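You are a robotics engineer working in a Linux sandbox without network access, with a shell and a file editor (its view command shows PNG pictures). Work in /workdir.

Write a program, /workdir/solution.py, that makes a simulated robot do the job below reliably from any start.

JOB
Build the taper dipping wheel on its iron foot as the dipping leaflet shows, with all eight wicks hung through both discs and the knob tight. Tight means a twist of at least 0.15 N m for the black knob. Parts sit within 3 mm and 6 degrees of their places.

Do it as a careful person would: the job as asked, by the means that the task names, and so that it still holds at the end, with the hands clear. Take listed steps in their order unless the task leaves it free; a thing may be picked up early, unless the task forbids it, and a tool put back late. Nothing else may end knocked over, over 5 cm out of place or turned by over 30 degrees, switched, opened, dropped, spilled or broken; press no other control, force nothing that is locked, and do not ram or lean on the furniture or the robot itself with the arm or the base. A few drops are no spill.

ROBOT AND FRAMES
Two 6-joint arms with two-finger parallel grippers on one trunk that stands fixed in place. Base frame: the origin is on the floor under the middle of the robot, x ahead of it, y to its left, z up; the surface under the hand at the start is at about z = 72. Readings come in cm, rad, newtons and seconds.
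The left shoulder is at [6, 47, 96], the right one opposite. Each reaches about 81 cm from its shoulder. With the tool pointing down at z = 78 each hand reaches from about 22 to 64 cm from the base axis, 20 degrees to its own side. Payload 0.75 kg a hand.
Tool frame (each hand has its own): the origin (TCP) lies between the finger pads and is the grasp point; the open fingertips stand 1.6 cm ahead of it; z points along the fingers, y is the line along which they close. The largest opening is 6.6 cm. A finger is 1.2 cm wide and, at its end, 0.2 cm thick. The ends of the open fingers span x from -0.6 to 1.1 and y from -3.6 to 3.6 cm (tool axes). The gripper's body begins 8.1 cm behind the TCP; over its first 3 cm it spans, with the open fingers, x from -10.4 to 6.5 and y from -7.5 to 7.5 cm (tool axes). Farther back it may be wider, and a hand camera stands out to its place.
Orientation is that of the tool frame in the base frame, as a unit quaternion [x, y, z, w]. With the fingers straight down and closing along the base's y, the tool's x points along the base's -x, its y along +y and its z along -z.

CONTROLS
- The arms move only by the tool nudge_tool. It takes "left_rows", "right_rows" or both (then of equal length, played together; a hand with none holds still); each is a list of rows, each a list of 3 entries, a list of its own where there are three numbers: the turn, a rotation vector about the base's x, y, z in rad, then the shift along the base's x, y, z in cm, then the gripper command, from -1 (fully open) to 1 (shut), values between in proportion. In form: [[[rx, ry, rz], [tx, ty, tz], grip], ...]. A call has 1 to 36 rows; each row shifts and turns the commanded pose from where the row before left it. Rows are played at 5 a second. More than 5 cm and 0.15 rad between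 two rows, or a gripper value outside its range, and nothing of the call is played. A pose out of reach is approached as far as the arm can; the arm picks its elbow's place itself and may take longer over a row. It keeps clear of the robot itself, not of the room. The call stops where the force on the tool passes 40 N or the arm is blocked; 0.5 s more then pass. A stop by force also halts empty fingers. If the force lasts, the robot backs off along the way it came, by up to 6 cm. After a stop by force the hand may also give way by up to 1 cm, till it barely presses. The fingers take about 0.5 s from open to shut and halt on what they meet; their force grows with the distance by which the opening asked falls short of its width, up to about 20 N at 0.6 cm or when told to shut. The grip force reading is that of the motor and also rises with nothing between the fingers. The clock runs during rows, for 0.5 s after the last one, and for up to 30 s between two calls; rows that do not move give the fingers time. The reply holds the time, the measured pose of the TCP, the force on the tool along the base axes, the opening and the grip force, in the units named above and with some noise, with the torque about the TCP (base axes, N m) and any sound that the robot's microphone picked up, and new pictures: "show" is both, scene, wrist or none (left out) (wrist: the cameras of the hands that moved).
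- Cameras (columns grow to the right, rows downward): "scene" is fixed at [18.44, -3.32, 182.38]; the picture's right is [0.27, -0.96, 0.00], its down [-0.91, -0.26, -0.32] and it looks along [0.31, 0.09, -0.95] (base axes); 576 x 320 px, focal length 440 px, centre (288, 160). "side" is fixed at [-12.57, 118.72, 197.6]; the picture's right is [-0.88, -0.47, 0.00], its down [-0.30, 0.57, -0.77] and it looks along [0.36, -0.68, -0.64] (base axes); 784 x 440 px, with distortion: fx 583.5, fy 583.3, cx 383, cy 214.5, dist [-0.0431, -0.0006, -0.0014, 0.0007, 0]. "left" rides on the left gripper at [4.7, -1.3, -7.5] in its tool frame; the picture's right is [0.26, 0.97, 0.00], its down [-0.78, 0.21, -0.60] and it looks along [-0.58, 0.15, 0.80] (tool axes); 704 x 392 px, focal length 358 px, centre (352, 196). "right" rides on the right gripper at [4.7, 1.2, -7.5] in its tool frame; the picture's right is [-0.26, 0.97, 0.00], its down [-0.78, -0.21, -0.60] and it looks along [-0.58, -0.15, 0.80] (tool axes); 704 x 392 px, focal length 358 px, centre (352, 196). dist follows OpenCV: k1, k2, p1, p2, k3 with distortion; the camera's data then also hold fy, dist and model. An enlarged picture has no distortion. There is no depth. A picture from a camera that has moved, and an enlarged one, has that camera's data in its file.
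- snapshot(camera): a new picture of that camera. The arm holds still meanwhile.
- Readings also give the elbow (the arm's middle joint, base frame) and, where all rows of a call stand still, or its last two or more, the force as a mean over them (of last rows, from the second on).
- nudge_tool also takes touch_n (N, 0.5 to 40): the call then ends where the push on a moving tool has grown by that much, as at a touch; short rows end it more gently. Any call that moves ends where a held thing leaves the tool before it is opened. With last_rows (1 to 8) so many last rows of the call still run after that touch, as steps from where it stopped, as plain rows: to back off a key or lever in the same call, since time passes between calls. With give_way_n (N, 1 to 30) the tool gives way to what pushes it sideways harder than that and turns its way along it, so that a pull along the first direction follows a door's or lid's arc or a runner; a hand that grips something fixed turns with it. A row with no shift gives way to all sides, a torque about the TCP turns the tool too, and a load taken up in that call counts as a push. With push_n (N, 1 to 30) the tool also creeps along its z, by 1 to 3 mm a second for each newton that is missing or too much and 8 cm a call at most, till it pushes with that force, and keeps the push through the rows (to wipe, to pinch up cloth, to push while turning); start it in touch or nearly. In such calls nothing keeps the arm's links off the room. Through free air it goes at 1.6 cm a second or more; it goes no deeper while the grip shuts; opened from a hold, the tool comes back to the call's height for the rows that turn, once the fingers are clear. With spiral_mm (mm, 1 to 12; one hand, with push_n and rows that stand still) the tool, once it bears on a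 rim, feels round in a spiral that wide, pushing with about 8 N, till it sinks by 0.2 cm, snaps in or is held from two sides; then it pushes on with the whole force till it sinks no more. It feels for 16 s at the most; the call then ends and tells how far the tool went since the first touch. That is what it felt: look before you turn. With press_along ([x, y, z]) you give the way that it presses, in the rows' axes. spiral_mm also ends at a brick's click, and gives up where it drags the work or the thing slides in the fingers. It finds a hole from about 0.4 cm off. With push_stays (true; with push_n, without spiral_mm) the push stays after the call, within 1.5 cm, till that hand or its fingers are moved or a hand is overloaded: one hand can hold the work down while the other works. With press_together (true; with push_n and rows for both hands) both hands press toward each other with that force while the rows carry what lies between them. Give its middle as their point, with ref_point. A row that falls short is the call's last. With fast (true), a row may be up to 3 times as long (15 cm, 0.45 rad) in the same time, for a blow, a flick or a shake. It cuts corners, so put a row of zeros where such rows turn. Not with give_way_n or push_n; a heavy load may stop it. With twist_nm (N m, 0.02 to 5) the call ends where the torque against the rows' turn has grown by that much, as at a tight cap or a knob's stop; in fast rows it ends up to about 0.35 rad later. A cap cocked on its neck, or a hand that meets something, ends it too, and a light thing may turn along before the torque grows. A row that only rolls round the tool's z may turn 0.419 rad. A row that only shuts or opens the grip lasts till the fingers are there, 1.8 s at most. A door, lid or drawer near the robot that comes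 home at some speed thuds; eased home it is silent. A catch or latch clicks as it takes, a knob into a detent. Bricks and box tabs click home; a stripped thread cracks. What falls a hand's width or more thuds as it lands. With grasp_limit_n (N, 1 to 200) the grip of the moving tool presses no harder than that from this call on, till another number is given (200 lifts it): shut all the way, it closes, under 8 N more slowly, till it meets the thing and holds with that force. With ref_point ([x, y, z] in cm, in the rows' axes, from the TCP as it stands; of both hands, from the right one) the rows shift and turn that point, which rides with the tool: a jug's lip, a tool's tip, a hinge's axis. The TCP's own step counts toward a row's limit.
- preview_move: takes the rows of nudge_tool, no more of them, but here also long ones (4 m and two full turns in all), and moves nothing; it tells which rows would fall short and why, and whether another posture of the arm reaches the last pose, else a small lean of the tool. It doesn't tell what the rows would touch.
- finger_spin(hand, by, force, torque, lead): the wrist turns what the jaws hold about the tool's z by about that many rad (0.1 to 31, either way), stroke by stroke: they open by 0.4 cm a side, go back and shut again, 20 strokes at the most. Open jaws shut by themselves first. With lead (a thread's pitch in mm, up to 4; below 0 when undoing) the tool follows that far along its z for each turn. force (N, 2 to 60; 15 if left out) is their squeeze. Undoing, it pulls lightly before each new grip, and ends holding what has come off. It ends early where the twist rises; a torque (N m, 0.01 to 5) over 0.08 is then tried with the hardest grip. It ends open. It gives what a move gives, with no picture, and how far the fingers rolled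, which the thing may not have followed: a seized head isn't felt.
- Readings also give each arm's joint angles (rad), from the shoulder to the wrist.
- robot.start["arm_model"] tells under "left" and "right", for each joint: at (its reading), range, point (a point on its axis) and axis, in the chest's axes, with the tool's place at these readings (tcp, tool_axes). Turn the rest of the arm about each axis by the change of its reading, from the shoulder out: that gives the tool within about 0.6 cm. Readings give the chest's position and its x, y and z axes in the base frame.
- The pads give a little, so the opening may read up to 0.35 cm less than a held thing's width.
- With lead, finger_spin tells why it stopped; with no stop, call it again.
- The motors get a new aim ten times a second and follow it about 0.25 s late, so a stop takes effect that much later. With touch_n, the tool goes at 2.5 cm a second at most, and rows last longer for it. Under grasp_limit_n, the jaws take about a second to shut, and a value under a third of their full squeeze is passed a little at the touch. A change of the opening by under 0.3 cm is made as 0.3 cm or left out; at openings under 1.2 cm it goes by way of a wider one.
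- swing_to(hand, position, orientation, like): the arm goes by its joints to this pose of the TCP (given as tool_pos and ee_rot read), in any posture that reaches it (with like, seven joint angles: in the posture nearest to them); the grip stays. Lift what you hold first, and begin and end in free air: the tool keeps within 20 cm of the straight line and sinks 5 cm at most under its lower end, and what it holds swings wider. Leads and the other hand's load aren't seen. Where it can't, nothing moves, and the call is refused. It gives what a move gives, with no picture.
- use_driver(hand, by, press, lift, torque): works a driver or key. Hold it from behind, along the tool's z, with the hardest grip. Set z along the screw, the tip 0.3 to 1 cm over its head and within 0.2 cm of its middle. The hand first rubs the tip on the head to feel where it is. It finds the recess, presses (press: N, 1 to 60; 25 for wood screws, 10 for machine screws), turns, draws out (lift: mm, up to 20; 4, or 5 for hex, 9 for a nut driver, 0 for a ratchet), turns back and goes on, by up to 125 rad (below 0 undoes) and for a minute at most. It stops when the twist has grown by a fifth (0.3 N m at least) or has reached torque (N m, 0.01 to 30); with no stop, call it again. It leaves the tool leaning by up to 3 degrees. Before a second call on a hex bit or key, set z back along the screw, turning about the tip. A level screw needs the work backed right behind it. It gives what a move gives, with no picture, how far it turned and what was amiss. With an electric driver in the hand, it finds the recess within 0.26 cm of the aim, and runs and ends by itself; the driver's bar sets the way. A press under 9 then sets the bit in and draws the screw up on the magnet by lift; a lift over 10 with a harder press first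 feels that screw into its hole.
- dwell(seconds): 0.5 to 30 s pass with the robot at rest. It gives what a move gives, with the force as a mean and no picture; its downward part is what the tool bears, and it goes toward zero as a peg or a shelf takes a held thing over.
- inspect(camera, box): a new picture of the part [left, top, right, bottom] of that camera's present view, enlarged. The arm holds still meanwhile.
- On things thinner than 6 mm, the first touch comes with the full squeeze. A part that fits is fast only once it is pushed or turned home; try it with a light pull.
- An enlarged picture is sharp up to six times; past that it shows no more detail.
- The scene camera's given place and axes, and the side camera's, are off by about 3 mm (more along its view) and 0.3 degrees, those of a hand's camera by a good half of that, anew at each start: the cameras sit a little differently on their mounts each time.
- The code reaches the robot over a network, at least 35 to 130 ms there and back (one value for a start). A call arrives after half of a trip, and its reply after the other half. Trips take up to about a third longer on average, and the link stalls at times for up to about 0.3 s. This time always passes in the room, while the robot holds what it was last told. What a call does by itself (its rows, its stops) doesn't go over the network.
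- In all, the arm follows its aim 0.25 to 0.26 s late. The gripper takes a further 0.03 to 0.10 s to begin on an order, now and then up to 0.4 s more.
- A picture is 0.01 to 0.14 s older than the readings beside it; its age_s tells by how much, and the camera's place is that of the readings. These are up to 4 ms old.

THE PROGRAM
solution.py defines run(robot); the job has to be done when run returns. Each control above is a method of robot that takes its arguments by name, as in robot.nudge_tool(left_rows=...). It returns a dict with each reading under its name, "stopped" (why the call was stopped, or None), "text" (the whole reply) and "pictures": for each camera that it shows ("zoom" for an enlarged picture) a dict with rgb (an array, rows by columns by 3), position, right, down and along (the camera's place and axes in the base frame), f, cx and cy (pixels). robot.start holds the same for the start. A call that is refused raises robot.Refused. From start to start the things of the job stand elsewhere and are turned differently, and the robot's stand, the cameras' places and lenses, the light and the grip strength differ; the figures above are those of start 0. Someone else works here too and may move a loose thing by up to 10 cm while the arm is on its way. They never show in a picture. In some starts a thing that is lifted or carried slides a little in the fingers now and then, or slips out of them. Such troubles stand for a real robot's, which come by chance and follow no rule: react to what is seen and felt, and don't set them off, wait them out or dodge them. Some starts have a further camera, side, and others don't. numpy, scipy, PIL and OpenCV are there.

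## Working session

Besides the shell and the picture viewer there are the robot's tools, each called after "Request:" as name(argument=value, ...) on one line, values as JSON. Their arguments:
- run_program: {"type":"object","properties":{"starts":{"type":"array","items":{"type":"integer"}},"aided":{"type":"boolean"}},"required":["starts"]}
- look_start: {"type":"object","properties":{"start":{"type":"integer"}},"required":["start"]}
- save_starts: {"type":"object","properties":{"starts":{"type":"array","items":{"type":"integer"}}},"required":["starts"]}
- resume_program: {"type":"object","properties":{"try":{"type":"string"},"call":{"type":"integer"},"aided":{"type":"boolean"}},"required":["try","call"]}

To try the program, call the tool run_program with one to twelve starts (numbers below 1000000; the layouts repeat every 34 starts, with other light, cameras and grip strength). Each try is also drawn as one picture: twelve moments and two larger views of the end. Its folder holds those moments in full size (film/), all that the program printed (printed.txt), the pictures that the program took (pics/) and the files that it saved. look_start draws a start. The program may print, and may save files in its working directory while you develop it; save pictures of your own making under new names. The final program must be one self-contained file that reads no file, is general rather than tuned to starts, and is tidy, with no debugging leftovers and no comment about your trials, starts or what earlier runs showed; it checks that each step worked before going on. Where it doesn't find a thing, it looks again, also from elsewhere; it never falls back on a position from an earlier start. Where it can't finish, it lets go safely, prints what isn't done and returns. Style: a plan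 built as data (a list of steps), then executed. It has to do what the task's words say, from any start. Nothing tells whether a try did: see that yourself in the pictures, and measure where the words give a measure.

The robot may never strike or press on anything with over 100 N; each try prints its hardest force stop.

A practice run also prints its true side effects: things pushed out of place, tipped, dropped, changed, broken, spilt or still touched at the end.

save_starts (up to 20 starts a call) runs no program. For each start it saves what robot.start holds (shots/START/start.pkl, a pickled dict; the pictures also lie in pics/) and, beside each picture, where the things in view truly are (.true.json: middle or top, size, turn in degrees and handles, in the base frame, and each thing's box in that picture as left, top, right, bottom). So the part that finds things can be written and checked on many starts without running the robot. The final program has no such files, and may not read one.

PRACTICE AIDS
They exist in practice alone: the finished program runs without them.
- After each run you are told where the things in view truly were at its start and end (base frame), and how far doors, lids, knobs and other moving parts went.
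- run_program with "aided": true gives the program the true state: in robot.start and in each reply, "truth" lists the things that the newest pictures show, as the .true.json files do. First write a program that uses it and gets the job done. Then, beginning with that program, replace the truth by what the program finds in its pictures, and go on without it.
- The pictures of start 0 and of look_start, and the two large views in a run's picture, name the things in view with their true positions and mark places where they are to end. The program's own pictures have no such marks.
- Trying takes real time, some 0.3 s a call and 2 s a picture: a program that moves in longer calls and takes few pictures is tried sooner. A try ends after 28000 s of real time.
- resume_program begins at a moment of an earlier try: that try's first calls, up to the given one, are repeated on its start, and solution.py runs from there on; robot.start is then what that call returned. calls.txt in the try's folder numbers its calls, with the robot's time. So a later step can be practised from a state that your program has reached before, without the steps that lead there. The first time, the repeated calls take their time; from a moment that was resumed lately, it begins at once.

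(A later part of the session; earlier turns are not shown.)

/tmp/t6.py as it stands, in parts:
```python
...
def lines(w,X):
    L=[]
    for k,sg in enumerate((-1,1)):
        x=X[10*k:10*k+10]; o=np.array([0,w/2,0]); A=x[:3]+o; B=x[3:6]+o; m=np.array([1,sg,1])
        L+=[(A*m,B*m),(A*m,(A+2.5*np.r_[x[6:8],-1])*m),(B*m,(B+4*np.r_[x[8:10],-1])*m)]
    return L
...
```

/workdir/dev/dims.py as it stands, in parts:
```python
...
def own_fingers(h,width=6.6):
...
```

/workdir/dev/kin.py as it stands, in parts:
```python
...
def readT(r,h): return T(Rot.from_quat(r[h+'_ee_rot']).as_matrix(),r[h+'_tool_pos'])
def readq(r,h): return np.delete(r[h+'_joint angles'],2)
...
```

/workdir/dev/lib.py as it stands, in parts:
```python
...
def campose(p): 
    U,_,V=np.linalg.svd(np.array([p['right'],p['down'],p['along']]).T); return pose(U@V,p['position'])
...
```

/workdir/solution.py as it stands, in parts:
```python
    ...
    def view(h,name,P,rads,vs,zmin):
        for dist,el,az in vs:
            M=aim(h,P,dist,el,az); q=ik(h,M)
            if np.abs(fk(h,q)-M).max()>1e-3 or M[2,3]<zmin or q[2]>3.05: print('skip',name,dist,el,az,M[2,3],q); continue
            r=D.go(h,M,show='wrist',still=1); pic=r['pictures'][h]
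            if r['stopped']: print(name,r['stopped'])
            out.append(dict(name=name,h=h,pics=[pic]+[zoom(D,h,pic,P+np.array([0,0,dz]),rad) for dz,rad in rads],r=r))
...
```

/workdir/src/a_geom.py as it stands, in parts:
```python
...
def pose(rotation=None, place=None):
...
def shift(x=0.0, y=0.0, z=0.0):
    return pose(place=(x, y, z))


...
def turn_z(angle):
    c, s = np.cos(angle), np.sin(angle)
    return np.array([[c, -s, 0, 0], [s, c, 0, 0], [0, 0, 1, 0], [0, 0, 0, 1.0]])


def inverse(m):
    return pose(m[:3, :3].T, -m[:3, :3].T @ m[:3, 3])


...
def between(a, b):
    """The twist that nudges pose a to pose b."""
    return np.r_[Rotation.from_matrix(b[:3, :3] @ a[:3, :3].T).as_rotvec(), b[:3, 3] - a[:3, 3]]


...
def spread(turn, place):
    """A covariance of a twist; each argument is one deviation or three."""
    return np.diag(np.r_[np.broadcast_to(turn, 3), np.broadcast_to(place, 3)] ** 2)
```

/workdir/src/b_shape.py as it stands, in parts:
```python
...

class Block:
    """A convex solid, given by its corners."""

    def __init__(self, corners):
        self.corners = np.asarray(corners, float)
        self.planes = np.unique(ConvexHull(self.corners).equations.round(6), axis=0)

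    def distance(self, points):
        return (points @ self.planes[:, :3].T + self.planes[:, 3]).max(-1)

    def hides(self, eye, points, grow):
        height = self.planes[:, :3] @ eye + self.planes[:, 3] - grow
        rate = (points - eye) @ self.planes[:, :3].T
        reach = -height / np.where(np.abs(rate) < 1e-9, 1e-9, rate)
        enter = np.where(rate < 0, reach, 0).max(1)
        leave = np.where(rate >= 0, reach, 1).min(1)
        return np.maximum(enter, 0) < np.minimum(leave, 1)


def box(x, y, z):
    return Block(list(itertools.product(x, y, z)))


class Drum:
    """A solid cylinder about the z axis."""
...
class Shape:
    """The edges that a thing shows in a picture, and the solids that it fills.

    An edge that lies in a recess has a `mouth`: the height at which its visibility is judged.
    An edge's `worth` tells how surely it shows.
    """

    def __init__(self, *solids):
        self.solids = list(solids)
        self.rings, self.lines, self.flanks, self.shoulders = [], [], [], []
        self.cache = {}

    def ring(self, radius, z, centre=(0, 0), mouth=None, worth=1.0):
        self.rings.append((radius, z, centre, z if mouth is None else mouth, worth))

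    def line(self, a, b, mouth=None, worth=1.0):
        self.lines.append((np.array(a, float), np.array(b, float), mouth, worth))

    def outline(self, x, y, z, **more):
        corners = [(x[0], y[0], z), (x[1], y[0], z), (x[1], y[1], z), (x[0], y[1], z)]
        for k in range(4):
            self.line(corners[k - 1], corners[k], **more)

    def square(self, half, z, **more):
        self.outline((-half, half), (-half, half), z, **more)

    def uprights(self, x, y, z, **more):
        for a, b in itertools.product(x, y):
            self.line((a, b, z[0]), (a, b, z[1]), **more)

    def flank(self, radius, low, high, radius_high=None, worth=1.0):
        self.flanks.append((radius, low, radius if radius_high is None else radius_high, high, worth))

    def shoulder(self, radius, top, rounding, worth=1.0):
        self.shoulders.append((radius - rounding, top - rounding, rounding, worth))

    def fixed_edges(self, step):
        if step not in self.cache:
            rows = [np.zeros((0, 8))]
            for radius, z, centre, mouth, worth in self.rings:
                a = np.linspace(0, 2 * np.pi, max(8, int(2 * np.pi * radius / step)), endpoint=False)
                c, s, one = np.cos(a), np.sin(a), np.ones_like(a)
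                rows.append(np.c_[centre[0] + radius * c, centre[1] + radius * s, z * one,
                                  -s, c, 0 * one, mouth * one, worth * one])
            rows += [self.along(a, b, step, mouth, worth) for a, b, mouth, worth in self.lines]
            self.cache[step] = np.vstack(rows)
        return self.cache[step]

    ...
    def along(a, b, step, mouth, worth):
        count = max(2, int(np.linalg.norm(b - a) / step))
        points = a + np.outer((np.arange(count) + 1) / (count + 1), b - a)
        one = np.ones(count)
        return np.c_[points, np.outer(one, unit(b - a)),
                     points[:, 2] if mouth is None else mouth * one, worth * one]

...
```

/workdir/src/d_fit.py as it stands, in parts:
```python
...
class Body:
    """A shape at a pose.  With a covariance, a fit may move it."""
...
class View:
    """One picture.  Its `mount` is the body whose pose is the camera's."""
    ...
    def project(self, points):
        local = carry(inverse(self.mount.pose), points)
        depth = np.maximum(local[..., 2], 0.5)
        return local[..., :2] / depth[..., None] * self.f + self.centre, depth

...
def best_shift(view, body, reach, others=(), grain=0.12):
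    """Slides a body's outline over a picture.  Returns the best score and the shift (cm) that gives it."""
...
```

View /tmp/a.png

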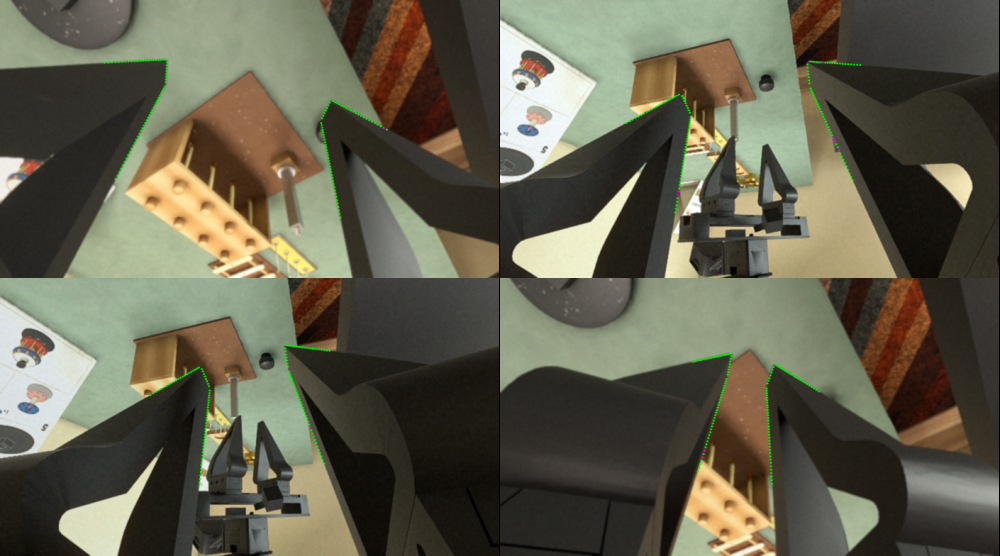

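```bash
cd /workdir
python3 - <<'EOF'
s=open('/workdir/src/b_shape.py').read()
s=s.replace('''    An edge's `worth` tells how surely it shows.
''','''    An edge's `worth` tells how surely it shows; a `fine` one counts only in a close view.
''')
s=s.replace('''    def ring(self, radius, z, centre=(0, 0), mouth=None, worth=1.0):
        self.rings.append((radius, z, centre, z if mouth is None else mouth, worth))

    def line(self, a, b, mouth=None, worth=1.0):
        self.lines.append((np.array(a, float), np.array(b, float), mouth, worth))
''','''    def ring(self, radius, z, centre=(0, 0), mouth=None, worth=1.0, fine=False):
        self.rings.append((radius, z, centre, z if mouth is None else mouth, worth, fine))

    def line(self, a, b, mouth=None, worth=1.0, fine=False):
        self.lines.append((np.array(a, float), np.array(b, float), mouth, worth, fine))
''')
s=s.replace('''            for radius, z, centre, mouth, worth in self.rings:
''','''            for radius, z, centre, mouth, worth, fine in self.rings:
                if fine and step > FINE_STEP:
                    continue
''')
s=s.replace('''            rows += [self.along(a, b, step, mouth, worth) for a, b, mouth, worth in self.lines]
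''','''            rows += [self.along(a, b, step, mouth, worth) for a, b, mouth, worth, fine in self.lines
                     if not fine or step <= FINE_STEP]
''')
s=s.replace('''class Block:''','''FINE_STEP = 0.18


class Block:''')
open('/workdir/src/b_shape.py','w').write(s)
EOF
cat > src/c_parts.py <<'EOF'


# ---------------------------------------------------------------- the parts
# Each part's frame has its origin at its lower end and z along its axis.

TABLE, MAT = 72.0, 0.6
BORE, HUB, HOLE_CIRCLE = 0.73, 1.5, 4.5
FOOT_PLATE, FOOT_TOP = 1.45, 3.45
POST_HALF, COLLAR_TOP, POST_SHOULDER, POST_TOP = 0.7, 3.0, 13.4, 14.5
WICK_SHANK, WICK_LENGTH, WICK_HEAD = 9.0, 10.5, 0.74
RACK_TOP, RACK_POST = 10.85, (-6.0, 5.0)
RACK_HOLES = [(x, y) for x in (3.0, 8.0) for y in (-7.5, -2.5, 2.5, 7.5)]


def disc_shape(radius, plate, height, holes):
    shape = Shape(Drum(radius, 0, plate), Drum(HUB, plate, height))
    shape.ring(radius, 0, worth=0.7, fine=plate < 0.4)
    shape.ring(radius, plate)
    shape.ring(HUB, height, worth=0.7)
    shape.ring(HUB, plate, worth=0.4)
    shape.flank(HUB, plate, height)
    shape.square(BORE, height, worth=1.5)
    for angle in np.arange(holes) * np.pi / 4:
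        centre = HOLE_CIRCLE * np.cos(angle), HOLE_CIRCLE * np.sin(angle)
        shape.ring(0.45, plate - 0.12, centre, mouth=plate)
        shape.ring(0.57, plate, centre, worth=0.4, fine=True)
    return shape


def foot_shape():
    boss = (-1.7, 1.7)
    shape = Shape(Drum(7, 0, 1.0), Drum(6.55, 1.0, FOOT_PLATE), box(boss, boss, (FOOT_PLATE, FOOT_TOP)))
    shape.ring(7, 0, worth=0.2)
    shape.shoulder(7, FOOT_PLATE, 0.45)
    shape.flank(7, 0, 1.0)
    shape.square(1.7, FOOT_TOP)
    shape.square(1.7, FOOT_PLATE)
    shape.uprights(boss, boss, (FOOT_PLATE, FOOT_TOP))
    shape.square(0.85, FOOT_TOP, worth=0.6, fine=True)
    shape.square(BORE, FOOT_TOP - 0.12, mouth=FOOT_TOP)
    return shape


def sleeve_shape(bore=True):
    shape = Shape(Drum(1.4, 0, 4.6))
    shape.flank(1.4, 0, 4.6)
    for z in (0, 4.6):
        shape.ring(1.4, z)
    if bore:
        shape.square(BORE, 4.6, worth=1.5)
    return shape


def post_shape():
    side = (-POST_HALF, POST_HALF)
    shape = Shape(Drum(1.4, 2.4, COLLAR_TOP), box(side, side, (0, 13.2)), Drum(0.26, 13.2, POST_TOP))
    shape.ring(1.4, 2.4, worth=0.7)
    shape.ring(1.4, COLLAR_TOP)
    shape.flank(1.4, 2.4, COLLAR_TOP)
    shape.uprights(side, side, (COLLAR_TOP, 13.2))
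    shape.uprights(side, side, (0.2, 2.4))
    shape.square(POST_HALF, COLLAR_TOP, worth=0.5)
    shape.square(POST_HALF, 13.2)
    shape.square(0.55, POST_SHOULDER, worth=0.5, fine=True)
    shape.flank(0.26, POST_SHOULDER, POST_TOP - 0.1)
    shape.ring(0.2, POST_TOP, fine=True)
    return shape


def wick_shape():
    shape = Shape(Drum(WICK_HEAD, WICK_SHANK, 10.25), Drum(0.3, 0.4, WICK_SHANK))
    shape.flank(WICK_HEAD, WICK_SHANK + 0.1, 10.2)
    shape.ring(WICK_HEAD, WICK_SHANK + 0.04, worth=0.6)
    shape.shoulder(WICK_HEAD, 10.4, 0.25, worth=0.4)
    shape.flank(0.3, 1.35, WICK_SHANK)
    shape.ring(0.3, 1.34, fine=True)
    shape.flank(0.32, 0.5, 1.3)
    shape.flank(0.05, 0, 0.47, 0.32, worth=2.0)
    return shape


def knob_shape(lobes=True):
    shape = Shape(Drum(1.55, 1.5, 2.9), Drum(1.1, 0, 1.5))
    shape.ring(1.1, 0, worth=0.7)
    shape.flank(1.1, 0, 1.5)
    shape.flank(1.66, 1.5, 2.9, worth=0.5)
    for z, worth in ((1.5, 0.6), (2.92, 1.0)):
        if lobes:
            corners = [((1.69, 1.56)[k % 2] * np.cos(k * np.pi / 12),
                        (1.69, 1.56)[k % 2] * np.sin(k * np.pi / 12), z) for k in range(24)]
            for k in range(24):
                shape.line(corners[k - 1], corners[k], worth=worth)
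        else:
            shape.ring(1.63, z, worth=worth)
    return shape


def rack_shape():
    board, shelf = ((-10.5, 10.5), (-11, 11)), ((1.0, 10.0), (-10.5, 10.5))
    holder = [(c - 1.71, c + 1.71) for c in RACK_POST]
    under = RACK_TOP - 0.6
    shape = Shape(box(*board, (0, MAT)), box(*shelf, (under, RACK_TOP)), box(*holder, (MAT, 2.6)),
                  box(shelf[0], (9.72, 10.5), (MAT, under)), box(shelf[0], (-10.5, -9.72), (MAT, under)))
    shape.outline(*board, 0, worth=0.3)
    shape.outline(*board, MAT - 0.04, worth=0.7)
    shape.outline(*shelf, RACK_TOP)
    shape.outline(*shelf, under)
    shape.uprights(shelf[0], (-10.5, -9.72, 9.72, 10.5), (MAT, under))
    shape.outline(*holder, 2.6)
    shape.outline(*holder, MAT, worth=0.4)
    shape.uprights(*holder, (MAT, 2.6))
    return shape


FOOT, RACK, POST, WICK = foot_shape(), rack_shape(), post_shape(), wick_shape()
RED, BLUE, WHITE = disc_shape(5.6, 0.6, 2.0, 8), disc_shape(5.6, 0.6, 2.2, 8), disc_shape(4.6, 0.3, 1.7, 0)
SLEEVE, KNOB = sleeve_shape(), knob_shape()
EOF
cat > /tmp/t7.py <<'EOF'
import sys,time; sys.path.insert(0,'/workdir/dev')
from dims import *
import kin
res={}
for s in(0,4,14):
    L=pickle.load(open(f'/workdir/runs/005_start{s}/log.pkl','rb')); tr={t['name']:t for t in L[0]['truth']}
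    B=[]
    for n,sh in(('iron foot',FOOT),('red guide disc',RED),('blue wick disc',BLUE),('white keeper disc',WHITE),('wick rack board',RACK)):
        t=tr[n]; B.append(Body(sh,shift(*t['centre'][:2],t['foot_top_z'][0])@turn_z((t['yaw']+90)*DEG)))
    B0=[b.pose.copy() for b in B]; recs=[]
    for r in L[1:]:
        if not r['pictures']: continue
        h=r['hand']; p=r['pictures'][h]; m=Body(None,campose(p),spread(.05,1.)); v=View(p,m,own_fingers(h))
        main=min(B[:3],key=lambda b:np.linalg.norm(v.project(b.pose[:3,3])[0]-[352,130]))
        b=Body(main.shape,main.pose.copy(),spread(.06,1)); sc,d=best_shift(v,b,3); b.pose[:3,3]+=d; fit([v],[b],.5)
        m.pose=main.pose@inverse(b.pose)@m.pose; m.cov=spread(.03,.5); fit([v],B,.6); o=fit([v],B,.2)
        recs.append([r,h,v,o])
    for it in range(3):
        for b,b0 in zip(B[1:],B0[1:]): b.pose=b0.copy() if it==0 else b.pose; b.cov=spread((.001,.001,.005),(.03,.03,.003))
        fit([x[2] for x in recs[::2]],B,.1)
        for b in B: b.cov=None
        for x in recs: x[3]=fit([x[2]],B,.1)
    print([between(b0,b.pose)*[57,57,57,1,1,1] for b,b0 in zip(B,B0)])
    res[s]=[]
    for r,h,v,o in recs:
        sh=sum(o.share[b]*o.count[b] for b in B)/sum(o.count.values())
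        if s==0: print(h,round(sh,2),between(campose(r['pictures'][h]),v.mount.pose)*[57,57,57,1,1,1],kin.readq(r,h))
        res[s].append(dict(h=h,q=kin.readq(r,h),tool=kin.readT(r,h),cam=campose(r['pictures'][h]),true=v.mount.pose,info=o.seen[v.mount],share=sh,cmd=r['cmd']))
pickle.dump(res,open('/workdir/dev/calib.pkl','wb'))
EOF
time python3 /tmp/t7.py
```

```text
[array([0., 0., 0., 0., 0., 0.]), array([-0.013, -0.037,  0.416, -0.033, -0.014,  0.002]), array([ 0.094, -0.058, -0.245,  0.031,  0.077, -0.004]), array([-0.246, -0.438, -0.092, -0.066,  0.007,  0.   ]), array([ 0.158,  0.041, -0.043, -0.015,  0.046, -0.003])]
right 0.81 [-1.947 -0.96  -2.674  0.057  0.26  -0.269] [ 0.84   0.934  0.637 -0.007  1.639 -0.504]
right 0.8 [-1.758  0.061 -1.75   0.098  0.266 -0.314] [ 0.747  0.716  1.23   0.162  1.091 -0.74 ]
right 0.85 [-1.479 -0.762 -2.045  0.307  0.166 -0.405] [ 0.932  0.51   1.381 -0.012  1.114  0.201]
right 0.82 [-1.236 -1.532 -2.535  0.304 -0.006 -0.44 ] [ 1.079  0.801  0.838 -0.133  1.429  1.094]
right 0.82 [-0.477 -1.787 -2.321  0.406 -0.005 -0.32 ] [ 1.162  0.819  1.    -0.365  1.218  1.375]
right 0.84 [-2.016 -0.57  -1.783  0.351  0.156 -0.304] [0.717 0.325 1.754 0.023 1.126 0.052]
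right 0.84 [-2.032 -0.526 -1.888  0.321  0.22  -0.257] [ 0.686  0.192  1.82   0.014  1.18  -0.23 ]
right 0.85 [-0.876  0.087 -1.34   0.413  0.208 -0.263] [ 0.792 -0.066  2.388 -0.099  0.475  0.255]
right 0.84 [-1.887  0.059 -1.71   0.257  0.29  -0.185] [ 0.571  0.182  1.899  0.061  1.056 -0.78 ]
right 0.84 [-1.698 -0.046 -1.684  0.317  0.227 -0.223] [ 0.651  0.079  2.033  0.059  0.953 -0.295]
right 0.81 [-2.056  0.24  -1.892  0.362  0.258 -0.142] [ 0.309  0.096  1.899  0.007  1.218 -0.307]
right 0.85 [-1.256  0.891 -1.397  0.291  0.389 -0.124] [ 0.195  0.173  2.079  0.136  0.801 -0.73 ]
right 0.89 [-1.593  0.082 -1.617  0.384  0.08  -0.266] [ 0.415  0.194  2.005 -0.019  0.89   0.49 ]
right 0.85 [-2.191  0.129 -1.724  0.297  0.083 -0.367] [0.387 0.293 1.791 0.065 1.121 0.67 ]
right 0.84 [-1.755  0.39  -1.593  0.344  0.206 -0.162] [ 0.305  0.201  1.97   0.031  0.991 -0.23 ]
right 0.84 [-1.199  0.143 -1.377  0.345  0.219 -0.247] [ 0.707  0.176  2.121  0.028  0.63  -0.007]
right 0.82 [-1.923 -0.78  -1.9    0.39   0.009 -0.4  ] [0.815 0.272 1.726 0.023 1.155 0.756]
right 0.82 [-1.09   0.763 -1.145  0.27   0.297 -0.217] [ 0.578  0.089  2.234  0.222  0.593 -0.564]
right 0.74 [-0.741  1.722 -0.611  0.055  0.521 -0.209] [ 0.248  0.089  2.265  0.627  0.719 -1.588]
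right 0.85 [-1.997  0.372 -1.694  0.078  0.378 -0.135] [ 0.461  0.222  1.833  0.11   1.094 -1.29 ]
right 0.79 [-1.356 -0.192 -1.684  0.132  0.201 -0.388] [ 0.817  0.576  1.436  0.103  0.932 -0.326]
right 0.69 [-1.235  1.216 -0.823  0.008  0.342 -0.346] [ 0.606  0.518  1.644  0.499  0.784 -1.178]
right 0.78 [-1.611  0.4   -1.565  0.123  0.271 -0.346] [ 0.709  0.56   1.41   0.218  1.014 -0.826]
right 0.8 [-1.813 -0.082 -1.864  0.097  0.264 -0.267] [ 0.764  0.723  1.176  0.131  1.14  -0.695]
right 0.83 [-2.026 -0.473 -2.772  0.008  0.268 -0.147] [ 0.775  0.948  0.621  0.002  1.614 -1.033]
left 0.78 [-1.767  0.574 -1.691  0.026 -0.054 -0.042] [ 0.787  0.895  0.6   -0.035  1.698 -0.963]
left 0.78 [-1.827  0.445 -1.386  0.051 -0.072  0.034] [ 0.796  0.747  0.925  0.005  1.508 -0.628]
left 0.75 [-1.874  0.753 -1.599  0.112 -0.002  0.018] [ 0.857  0.86   0.67  -0.01   1.693 -0.304]
left 0.8 [-1.767  0.642 -1.544 -0.023  0.074  0.189] [0.949 0.901 0.606 0.012 1.667 0.592]
left 0.77 [-1.905  0.659 -1.462  0.096 -0.014  0.007] [ 0.85   0.815  0.817 -0.003  1.583 -0.321]
left 0.77 [-1.8    0.663 -1.578  0.056  0.004  0.076] [0.899 0.841 0.695 0.012 1.674 0.117]
left 0.76 [-1.785  0.308 -1.266  0.053 -0.085  0.035] [ 0.764  0.737  0.958  0.031  1.468 -0.784]
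left 0.76 [-1.824  0.712 -1.584  0.028  0.09   0.157] [0.937 0.883 0.623 0.017 1.676 0.475]
left 0.78 [-1.804  0.577 -1.56   0.039 -0.089 -0.008] [ 0.792  0.869  0.688 -0.026  1.66  -0.845]
left 0.79 [-1.907  0.709 -1.504  0.1    0.017  0.054] [ 0.873  0.86   0.717  0.     1.658 -0.12 ]
left 0.77 [-1.766  0.411 -1.481  0.005 -0.064  0.031] [ 0.757  0.845  0.752  0.     1.592 -1.025]
left 0.77 [-1.804  0.471 -1.596  0.029 -0.065 -0.027] [ 0.764  0.848  0.693 -0.012  1.642 -1.019]
left 0.75 [-1.827  0.807 -1.576  0.083  0.032  0.158] [0.908 0.876 0.639 0.012 1.693 0.218]
left 0.76 [-1.829  0.668 -1.569  0.05  -0.062  0.007] [ 0.833  0.881  0.679 -0.024  1.669 -0.562]
[array([0., 0., 0., 0., 0., 0.]), array([ 0.025, -0.207,  0.402,  0.007,  0.048, -0.001]), array([ 0.179, -0.16 , -0.47 ,  0.032,  0.078,  0.006]), array([-0.047, -0.593, -0.026, -0.051,  0.063, -0.004]), array([ 0.129,  0.019, -0.083, -0.005,  0.078,  0.001])]
[array([0., 0., 0., 0., 0., 0.]), array([ 0.051, -0.164,  0.03 ,  0.047,  0.048,  0.002]), array([ 0.139, -0.131,  0.007,  0.008,  0.1  ,  0.002]), array([-0.039, -0.415, -0.006, -0.058,  0.084, -0.002]), array([ 0.132, -0.082, -0.543,  0.016,  0.101,  0.001])]
real	0m47.411s
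user	0m52.305s
sys	0m0.616s
```

```bash
cd /workdir && ls && wc -l src/*.py dev/*.py && cat src/a_geom.py src/b_shape.py
```

```text
dev
mont.py
pics
runs
shots
solution.py
src
start0
   76 src/a_geom.py
  142 src/b_shape.py
  117 src/c_parts.py
  218 src/d_fit.py
   48 dev/dims.py
   51 dev/kin.py
   24 dev/lib.py
  676 total
"""Builds the taper dipping wheel with two camera-guided arms.  Units: cm, rad, N."""
import itertools
from dataclasses import dataclass, field

import cv2
import numpy as np
from scipy.spatial import ConvexHull
from scipy.spatial.transform import Rotation

DEG = np.pi / 180
UP = np.array([0.0, 0.0, 1.0])


# ---------------------------------------------------------------- rigid motions

def pose(rotation=None, place=None):
    m = np.eye(4)
    if rotation is not None:
        m[:3, :3] = rotation
    if place is not None:
        m[:3, 3] = place
    return m


def shift(x=0.0, y=0.0, z=0.0):
    return pose(place=(x, y, z))


def turn_y(angle):
    c, s = np.cos(angle), np.sin(angle)
    return np.array([[c, 0, s, 0], [0, 1, 0, 0], [-s, 0, c, 0], [0, 0, 0, 1.0]])


def turn_z(angle):
    c, s = np.cos(angle), np.sin(angle)
    return np.array([[c, -s, 0, 0], [s, c, 0, 0], [0, 0, 1, 0], [0, 0, 0, 1.0]])


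def inverse(m):
    return pose(m[:3, :3].T, -m[:3, :3].T @ m[:3, 3])


def carry(m, points):
    return np.asarray(points) @ m[:3, :3].T + m[:3, 3]


def nudged(m, twist):
    """The pose turned about its own origin and shifted; the twist is in base axes."""
    rotation = cv2.Rodrigues(np.array(twist[:3], float))[0]
    return pose(rotation @ m[:3, :3], m[:3, 3] + twist[3:])


def between(a, b):
    """The twist that nudges pose a to pose b."""
    return np.r_[Rotation.from_matrix(b[:3, :3] @ a[:3, :3].T).as_rotvec(), b[:3, 3] - a[:3, 3]]


def unit(v):
    return v / (np.linalg.norm(v, axis=-1, keepdims=True) + 1e-12)


def wrap(angle, period=2 * np.pi):
    return (angle + period / 2) % period - period / 2


def yaw_of(m):
    return np.arctan2(m[1, 0] - m[0, 1], m[0, 0] + m[1, 1])


def tilt_of(m):
    return np.arccos(np.clip(m[2, 2], -1, 1))


def spread(turn, place):
    """A covariance of a twist; each argument is one deviation or three."""
    return np.diag(np.r_[np.broadcast_to(turn, 3), np.broadcast_to(place, 3)] ** 2)


# ---------------------------------------------------------------- solids and shapes

FINE_STEP = 0.18


class Block:
    """A convex solid, given by its corners."""

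    def __init__(self, corners):
        self.corners = np.asarray(corners, float)
        self.planes = np.unique(ConvexHull(self.corners).equations.round(6), axis=0)

    def distance(self, points):
        return (points @ self.planes[:, :3].T + self.planes[:, 3]).max(-1)

    def hides(self, eye, points, grow):
        height = self.planes[:, :3] @ eye + self.planes[:, 3] - grow
        rate = (points - eye) @ self.planes[:, :3].T
        reach = -height / np.where(np.abs(rate) < 1e-9, 1e-9, rate)
        enter = np.where(rate < 0, reach, 0).max(1)
        leave = np.where(rate >= 0, reach, 1).min(1)
        return np.maximum(enter, 0) < np.minimum(leave, 1)


def box(x, y, z):
    return Block(list(itertools.product(x, y, z)))


class Drum:
    """A solid cylinder about the z axis."""

    def __init__(self, radius, low, high):
        self.radius, self.low, self.high = radius, low, high
        angles = np.arange(16) * np.pi / 8
        self.corners = np.array([[radius * np.cos(a), radius * np.sin(a), z]
                                 for a in angles for z in (low, high)])

    def distance(self, points):
        out = np.hypot(points[..., 0], points[..., 1]) - self.radius
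        over = np.maximum(self.low - points[..., 2], points[..., 2] - self.high)
        return np.where((out > 0) & (over > 0), np.hypot(out, over), np.maximum(out, over))

    def hides(self, eye, points, grow):
        ray = points - eye
        a = ray[:, 0] ** 2 + ray[:, 1] ** 2 + 1e-12
        b = ray[:, :2] @ eye[:2]
        gap = b * b - a * (eye[:2] @ eye[:2] - (self.radius + grow) ** 2)
        root = np.sqrt(np.maximum(gap, 0))
        rise = np.where(np.abs(ray[:, 2]) < 1e-9, 1e-9, ray[:, 2])
        low, high = (self.low - grow - eye[2]) / rise, (self.high + grow - eye[2]) / rise
        enter = np.maximum(np.maximum((-b - root) / a, np.minimum(low, high)), 0)
        leave = np.minimum(np.minimum((-b + root) / a, np.maximum(low, high)), 1)
        return (gap > 0) & (enter < leave)


class Shape:
    """The edges that a thing shows in a picture, and the solids that it fills.

    An edge that lies in a recess has a `mouth`: the height at which its visibility is judged.
    An edge's `worth` tells how surely it shows; a `fine` one counts only in a close view.
    """

    def __init__(self, *solids):
        self.solids = list(solids)
        self.rings, self.lines, self.flanks, self.shoulders = [], [], [], []
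        self.cache = {}

    def ring(self, radius, z, centre=(0, 0), mouth=None, worth=1.0, fine=False):
        self.rings.append((radius, z, centre, z if mouth is None else mouth, worth, fine))

    def line(self, a, b, mouth=None, worth=1.0, fine=False):
        self.lines.append((np.array(a, float), np.array(b, float), mouth, worth, fine))

    def outline(self, x, y, z, **more):
        corners = [(x[0], y[0], z), (x[1], y[0], z), (x[1], y[1], z), (x[0], y[1], z)]
        for k in range(4):
            self.line(corners[k - 1], corners[k], **more)

    def square(self, half, z, **more):
        self.outline((-half, half), (-half, half), z, **more)

    def uprights(self, x, y, z, **more):
        for a, b in itertools.product(x, y):
            self.line((a, b, z[0]), (a, b, z[1]), **more)

    def flank(self, radius, low, high, radius_high=None, worth=1.0):
        self.flanks.append((radius, low, radius if radius_high is None else radius_high, high, worth))

    def shoulder(self, radius, top, rounding, worth=1.0):
        self.shoulders.append((radius - rounding, top - rounding, rounding, worth))

    def fixed_edges(self, step):
        if step not in self.cache:
            rows = [np.zeros((0, 8))]
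            for radius, z, centre, mouth, worth, fine in self.rings:
                if fine and step > FINE_STEP:
                    continue
                a = np.linspace(0, 2 * np.pi, max(8, int(2 * np.pi * radius / step)), endpoint=False)
                c, s, one = np.cos(a), np.sin(a), np.ones_like(a)
                rows.append(np.c_[centre[0] + radius * c, centre[1] + radius * s, z * one,
                                  -s, c, 0 * one, mouth * one, worth * one])
            rows += [self.along(a, b, step, mouth, worth) for a, b, mouth, worth, fine in self.lines
                     if not fine or step <= FINE_STEP]
            self.cache[step] = np.vstack(rows)
        return self.cache[step]

    @staticmethod
    def along(a, b, step, mouth, worth):
        count = max(2, int(np.linalg.norm(b - a) / step))
        points = a + np.outer((np.arange(count) + 1) / (count + 1), b - a)
        one = np.ones(count)
        return np.c_[points, np.outer(one, unit(b - a)),
                     points[:, 2] if mouth is None else mouth * one, worth * one]

    def edges(self, eye, step):
        """Rows of point, tangent, mouth and worth of the edges that face an eye in the shape's frame."""
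        rows = [self.fixed_edges(step)]
        bearing, far = np.arctan2(eye[1], eye[0]), np.hypot(eye[0], eye[1]) + 1e-9
        for r0, z0, r1, z1, worth in self.flanks:
            cosine = (r0 + (r1 - r0) * (eye[2] - z0) / (z1 - z0)) / far
            if abs(cosine) < 0.9:
                for a in (bearing + np.arccos(cosine), bearing - np.arccos(cosine)):
                    c, s = np.cos(a), np.sin(a)
                    rows.append(self.along(np.array([r0 * c, r0 * s, z0]), np.array([r1 * c, r1 * s, z1]),
                                           step, None, worth))
        for radius, z, rounding, worth in self.shoulders:
            a = np.linspace(0, 2 * np.pi, max(8, int(2 * np.pi * radius / step)), endpoint=False)
            out = np.c_[np.cos(a), np.sin(a), 0 * a]
            core, tangent = radius * out + z * UP, np.cross(UP, out)
            normal = unit(np.cross(tangent, core - eye))
            normal *= np.sign(((out + UP) * normal).sum(1))[:, None]
            points = core + rounding * normal
            skyline = (normal[:, 2] > 0) & ((normal * out).sum(1) > 0)
            rows.append(np.c_[points, tangent, points[:, 2], worth + 0 * a][skyline])
        rows = np.vstack(rows)
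        probes = rows[:, [0, 1, 6]]
        seen = (rows[:, 6] - rows[:, 2]) * (eye[2] - rows[:, 6]) >= 0
        for solid in self.solids:
            seen &= ~solid.hides(eye, probes, -0.02)
        return rows[seen]
```

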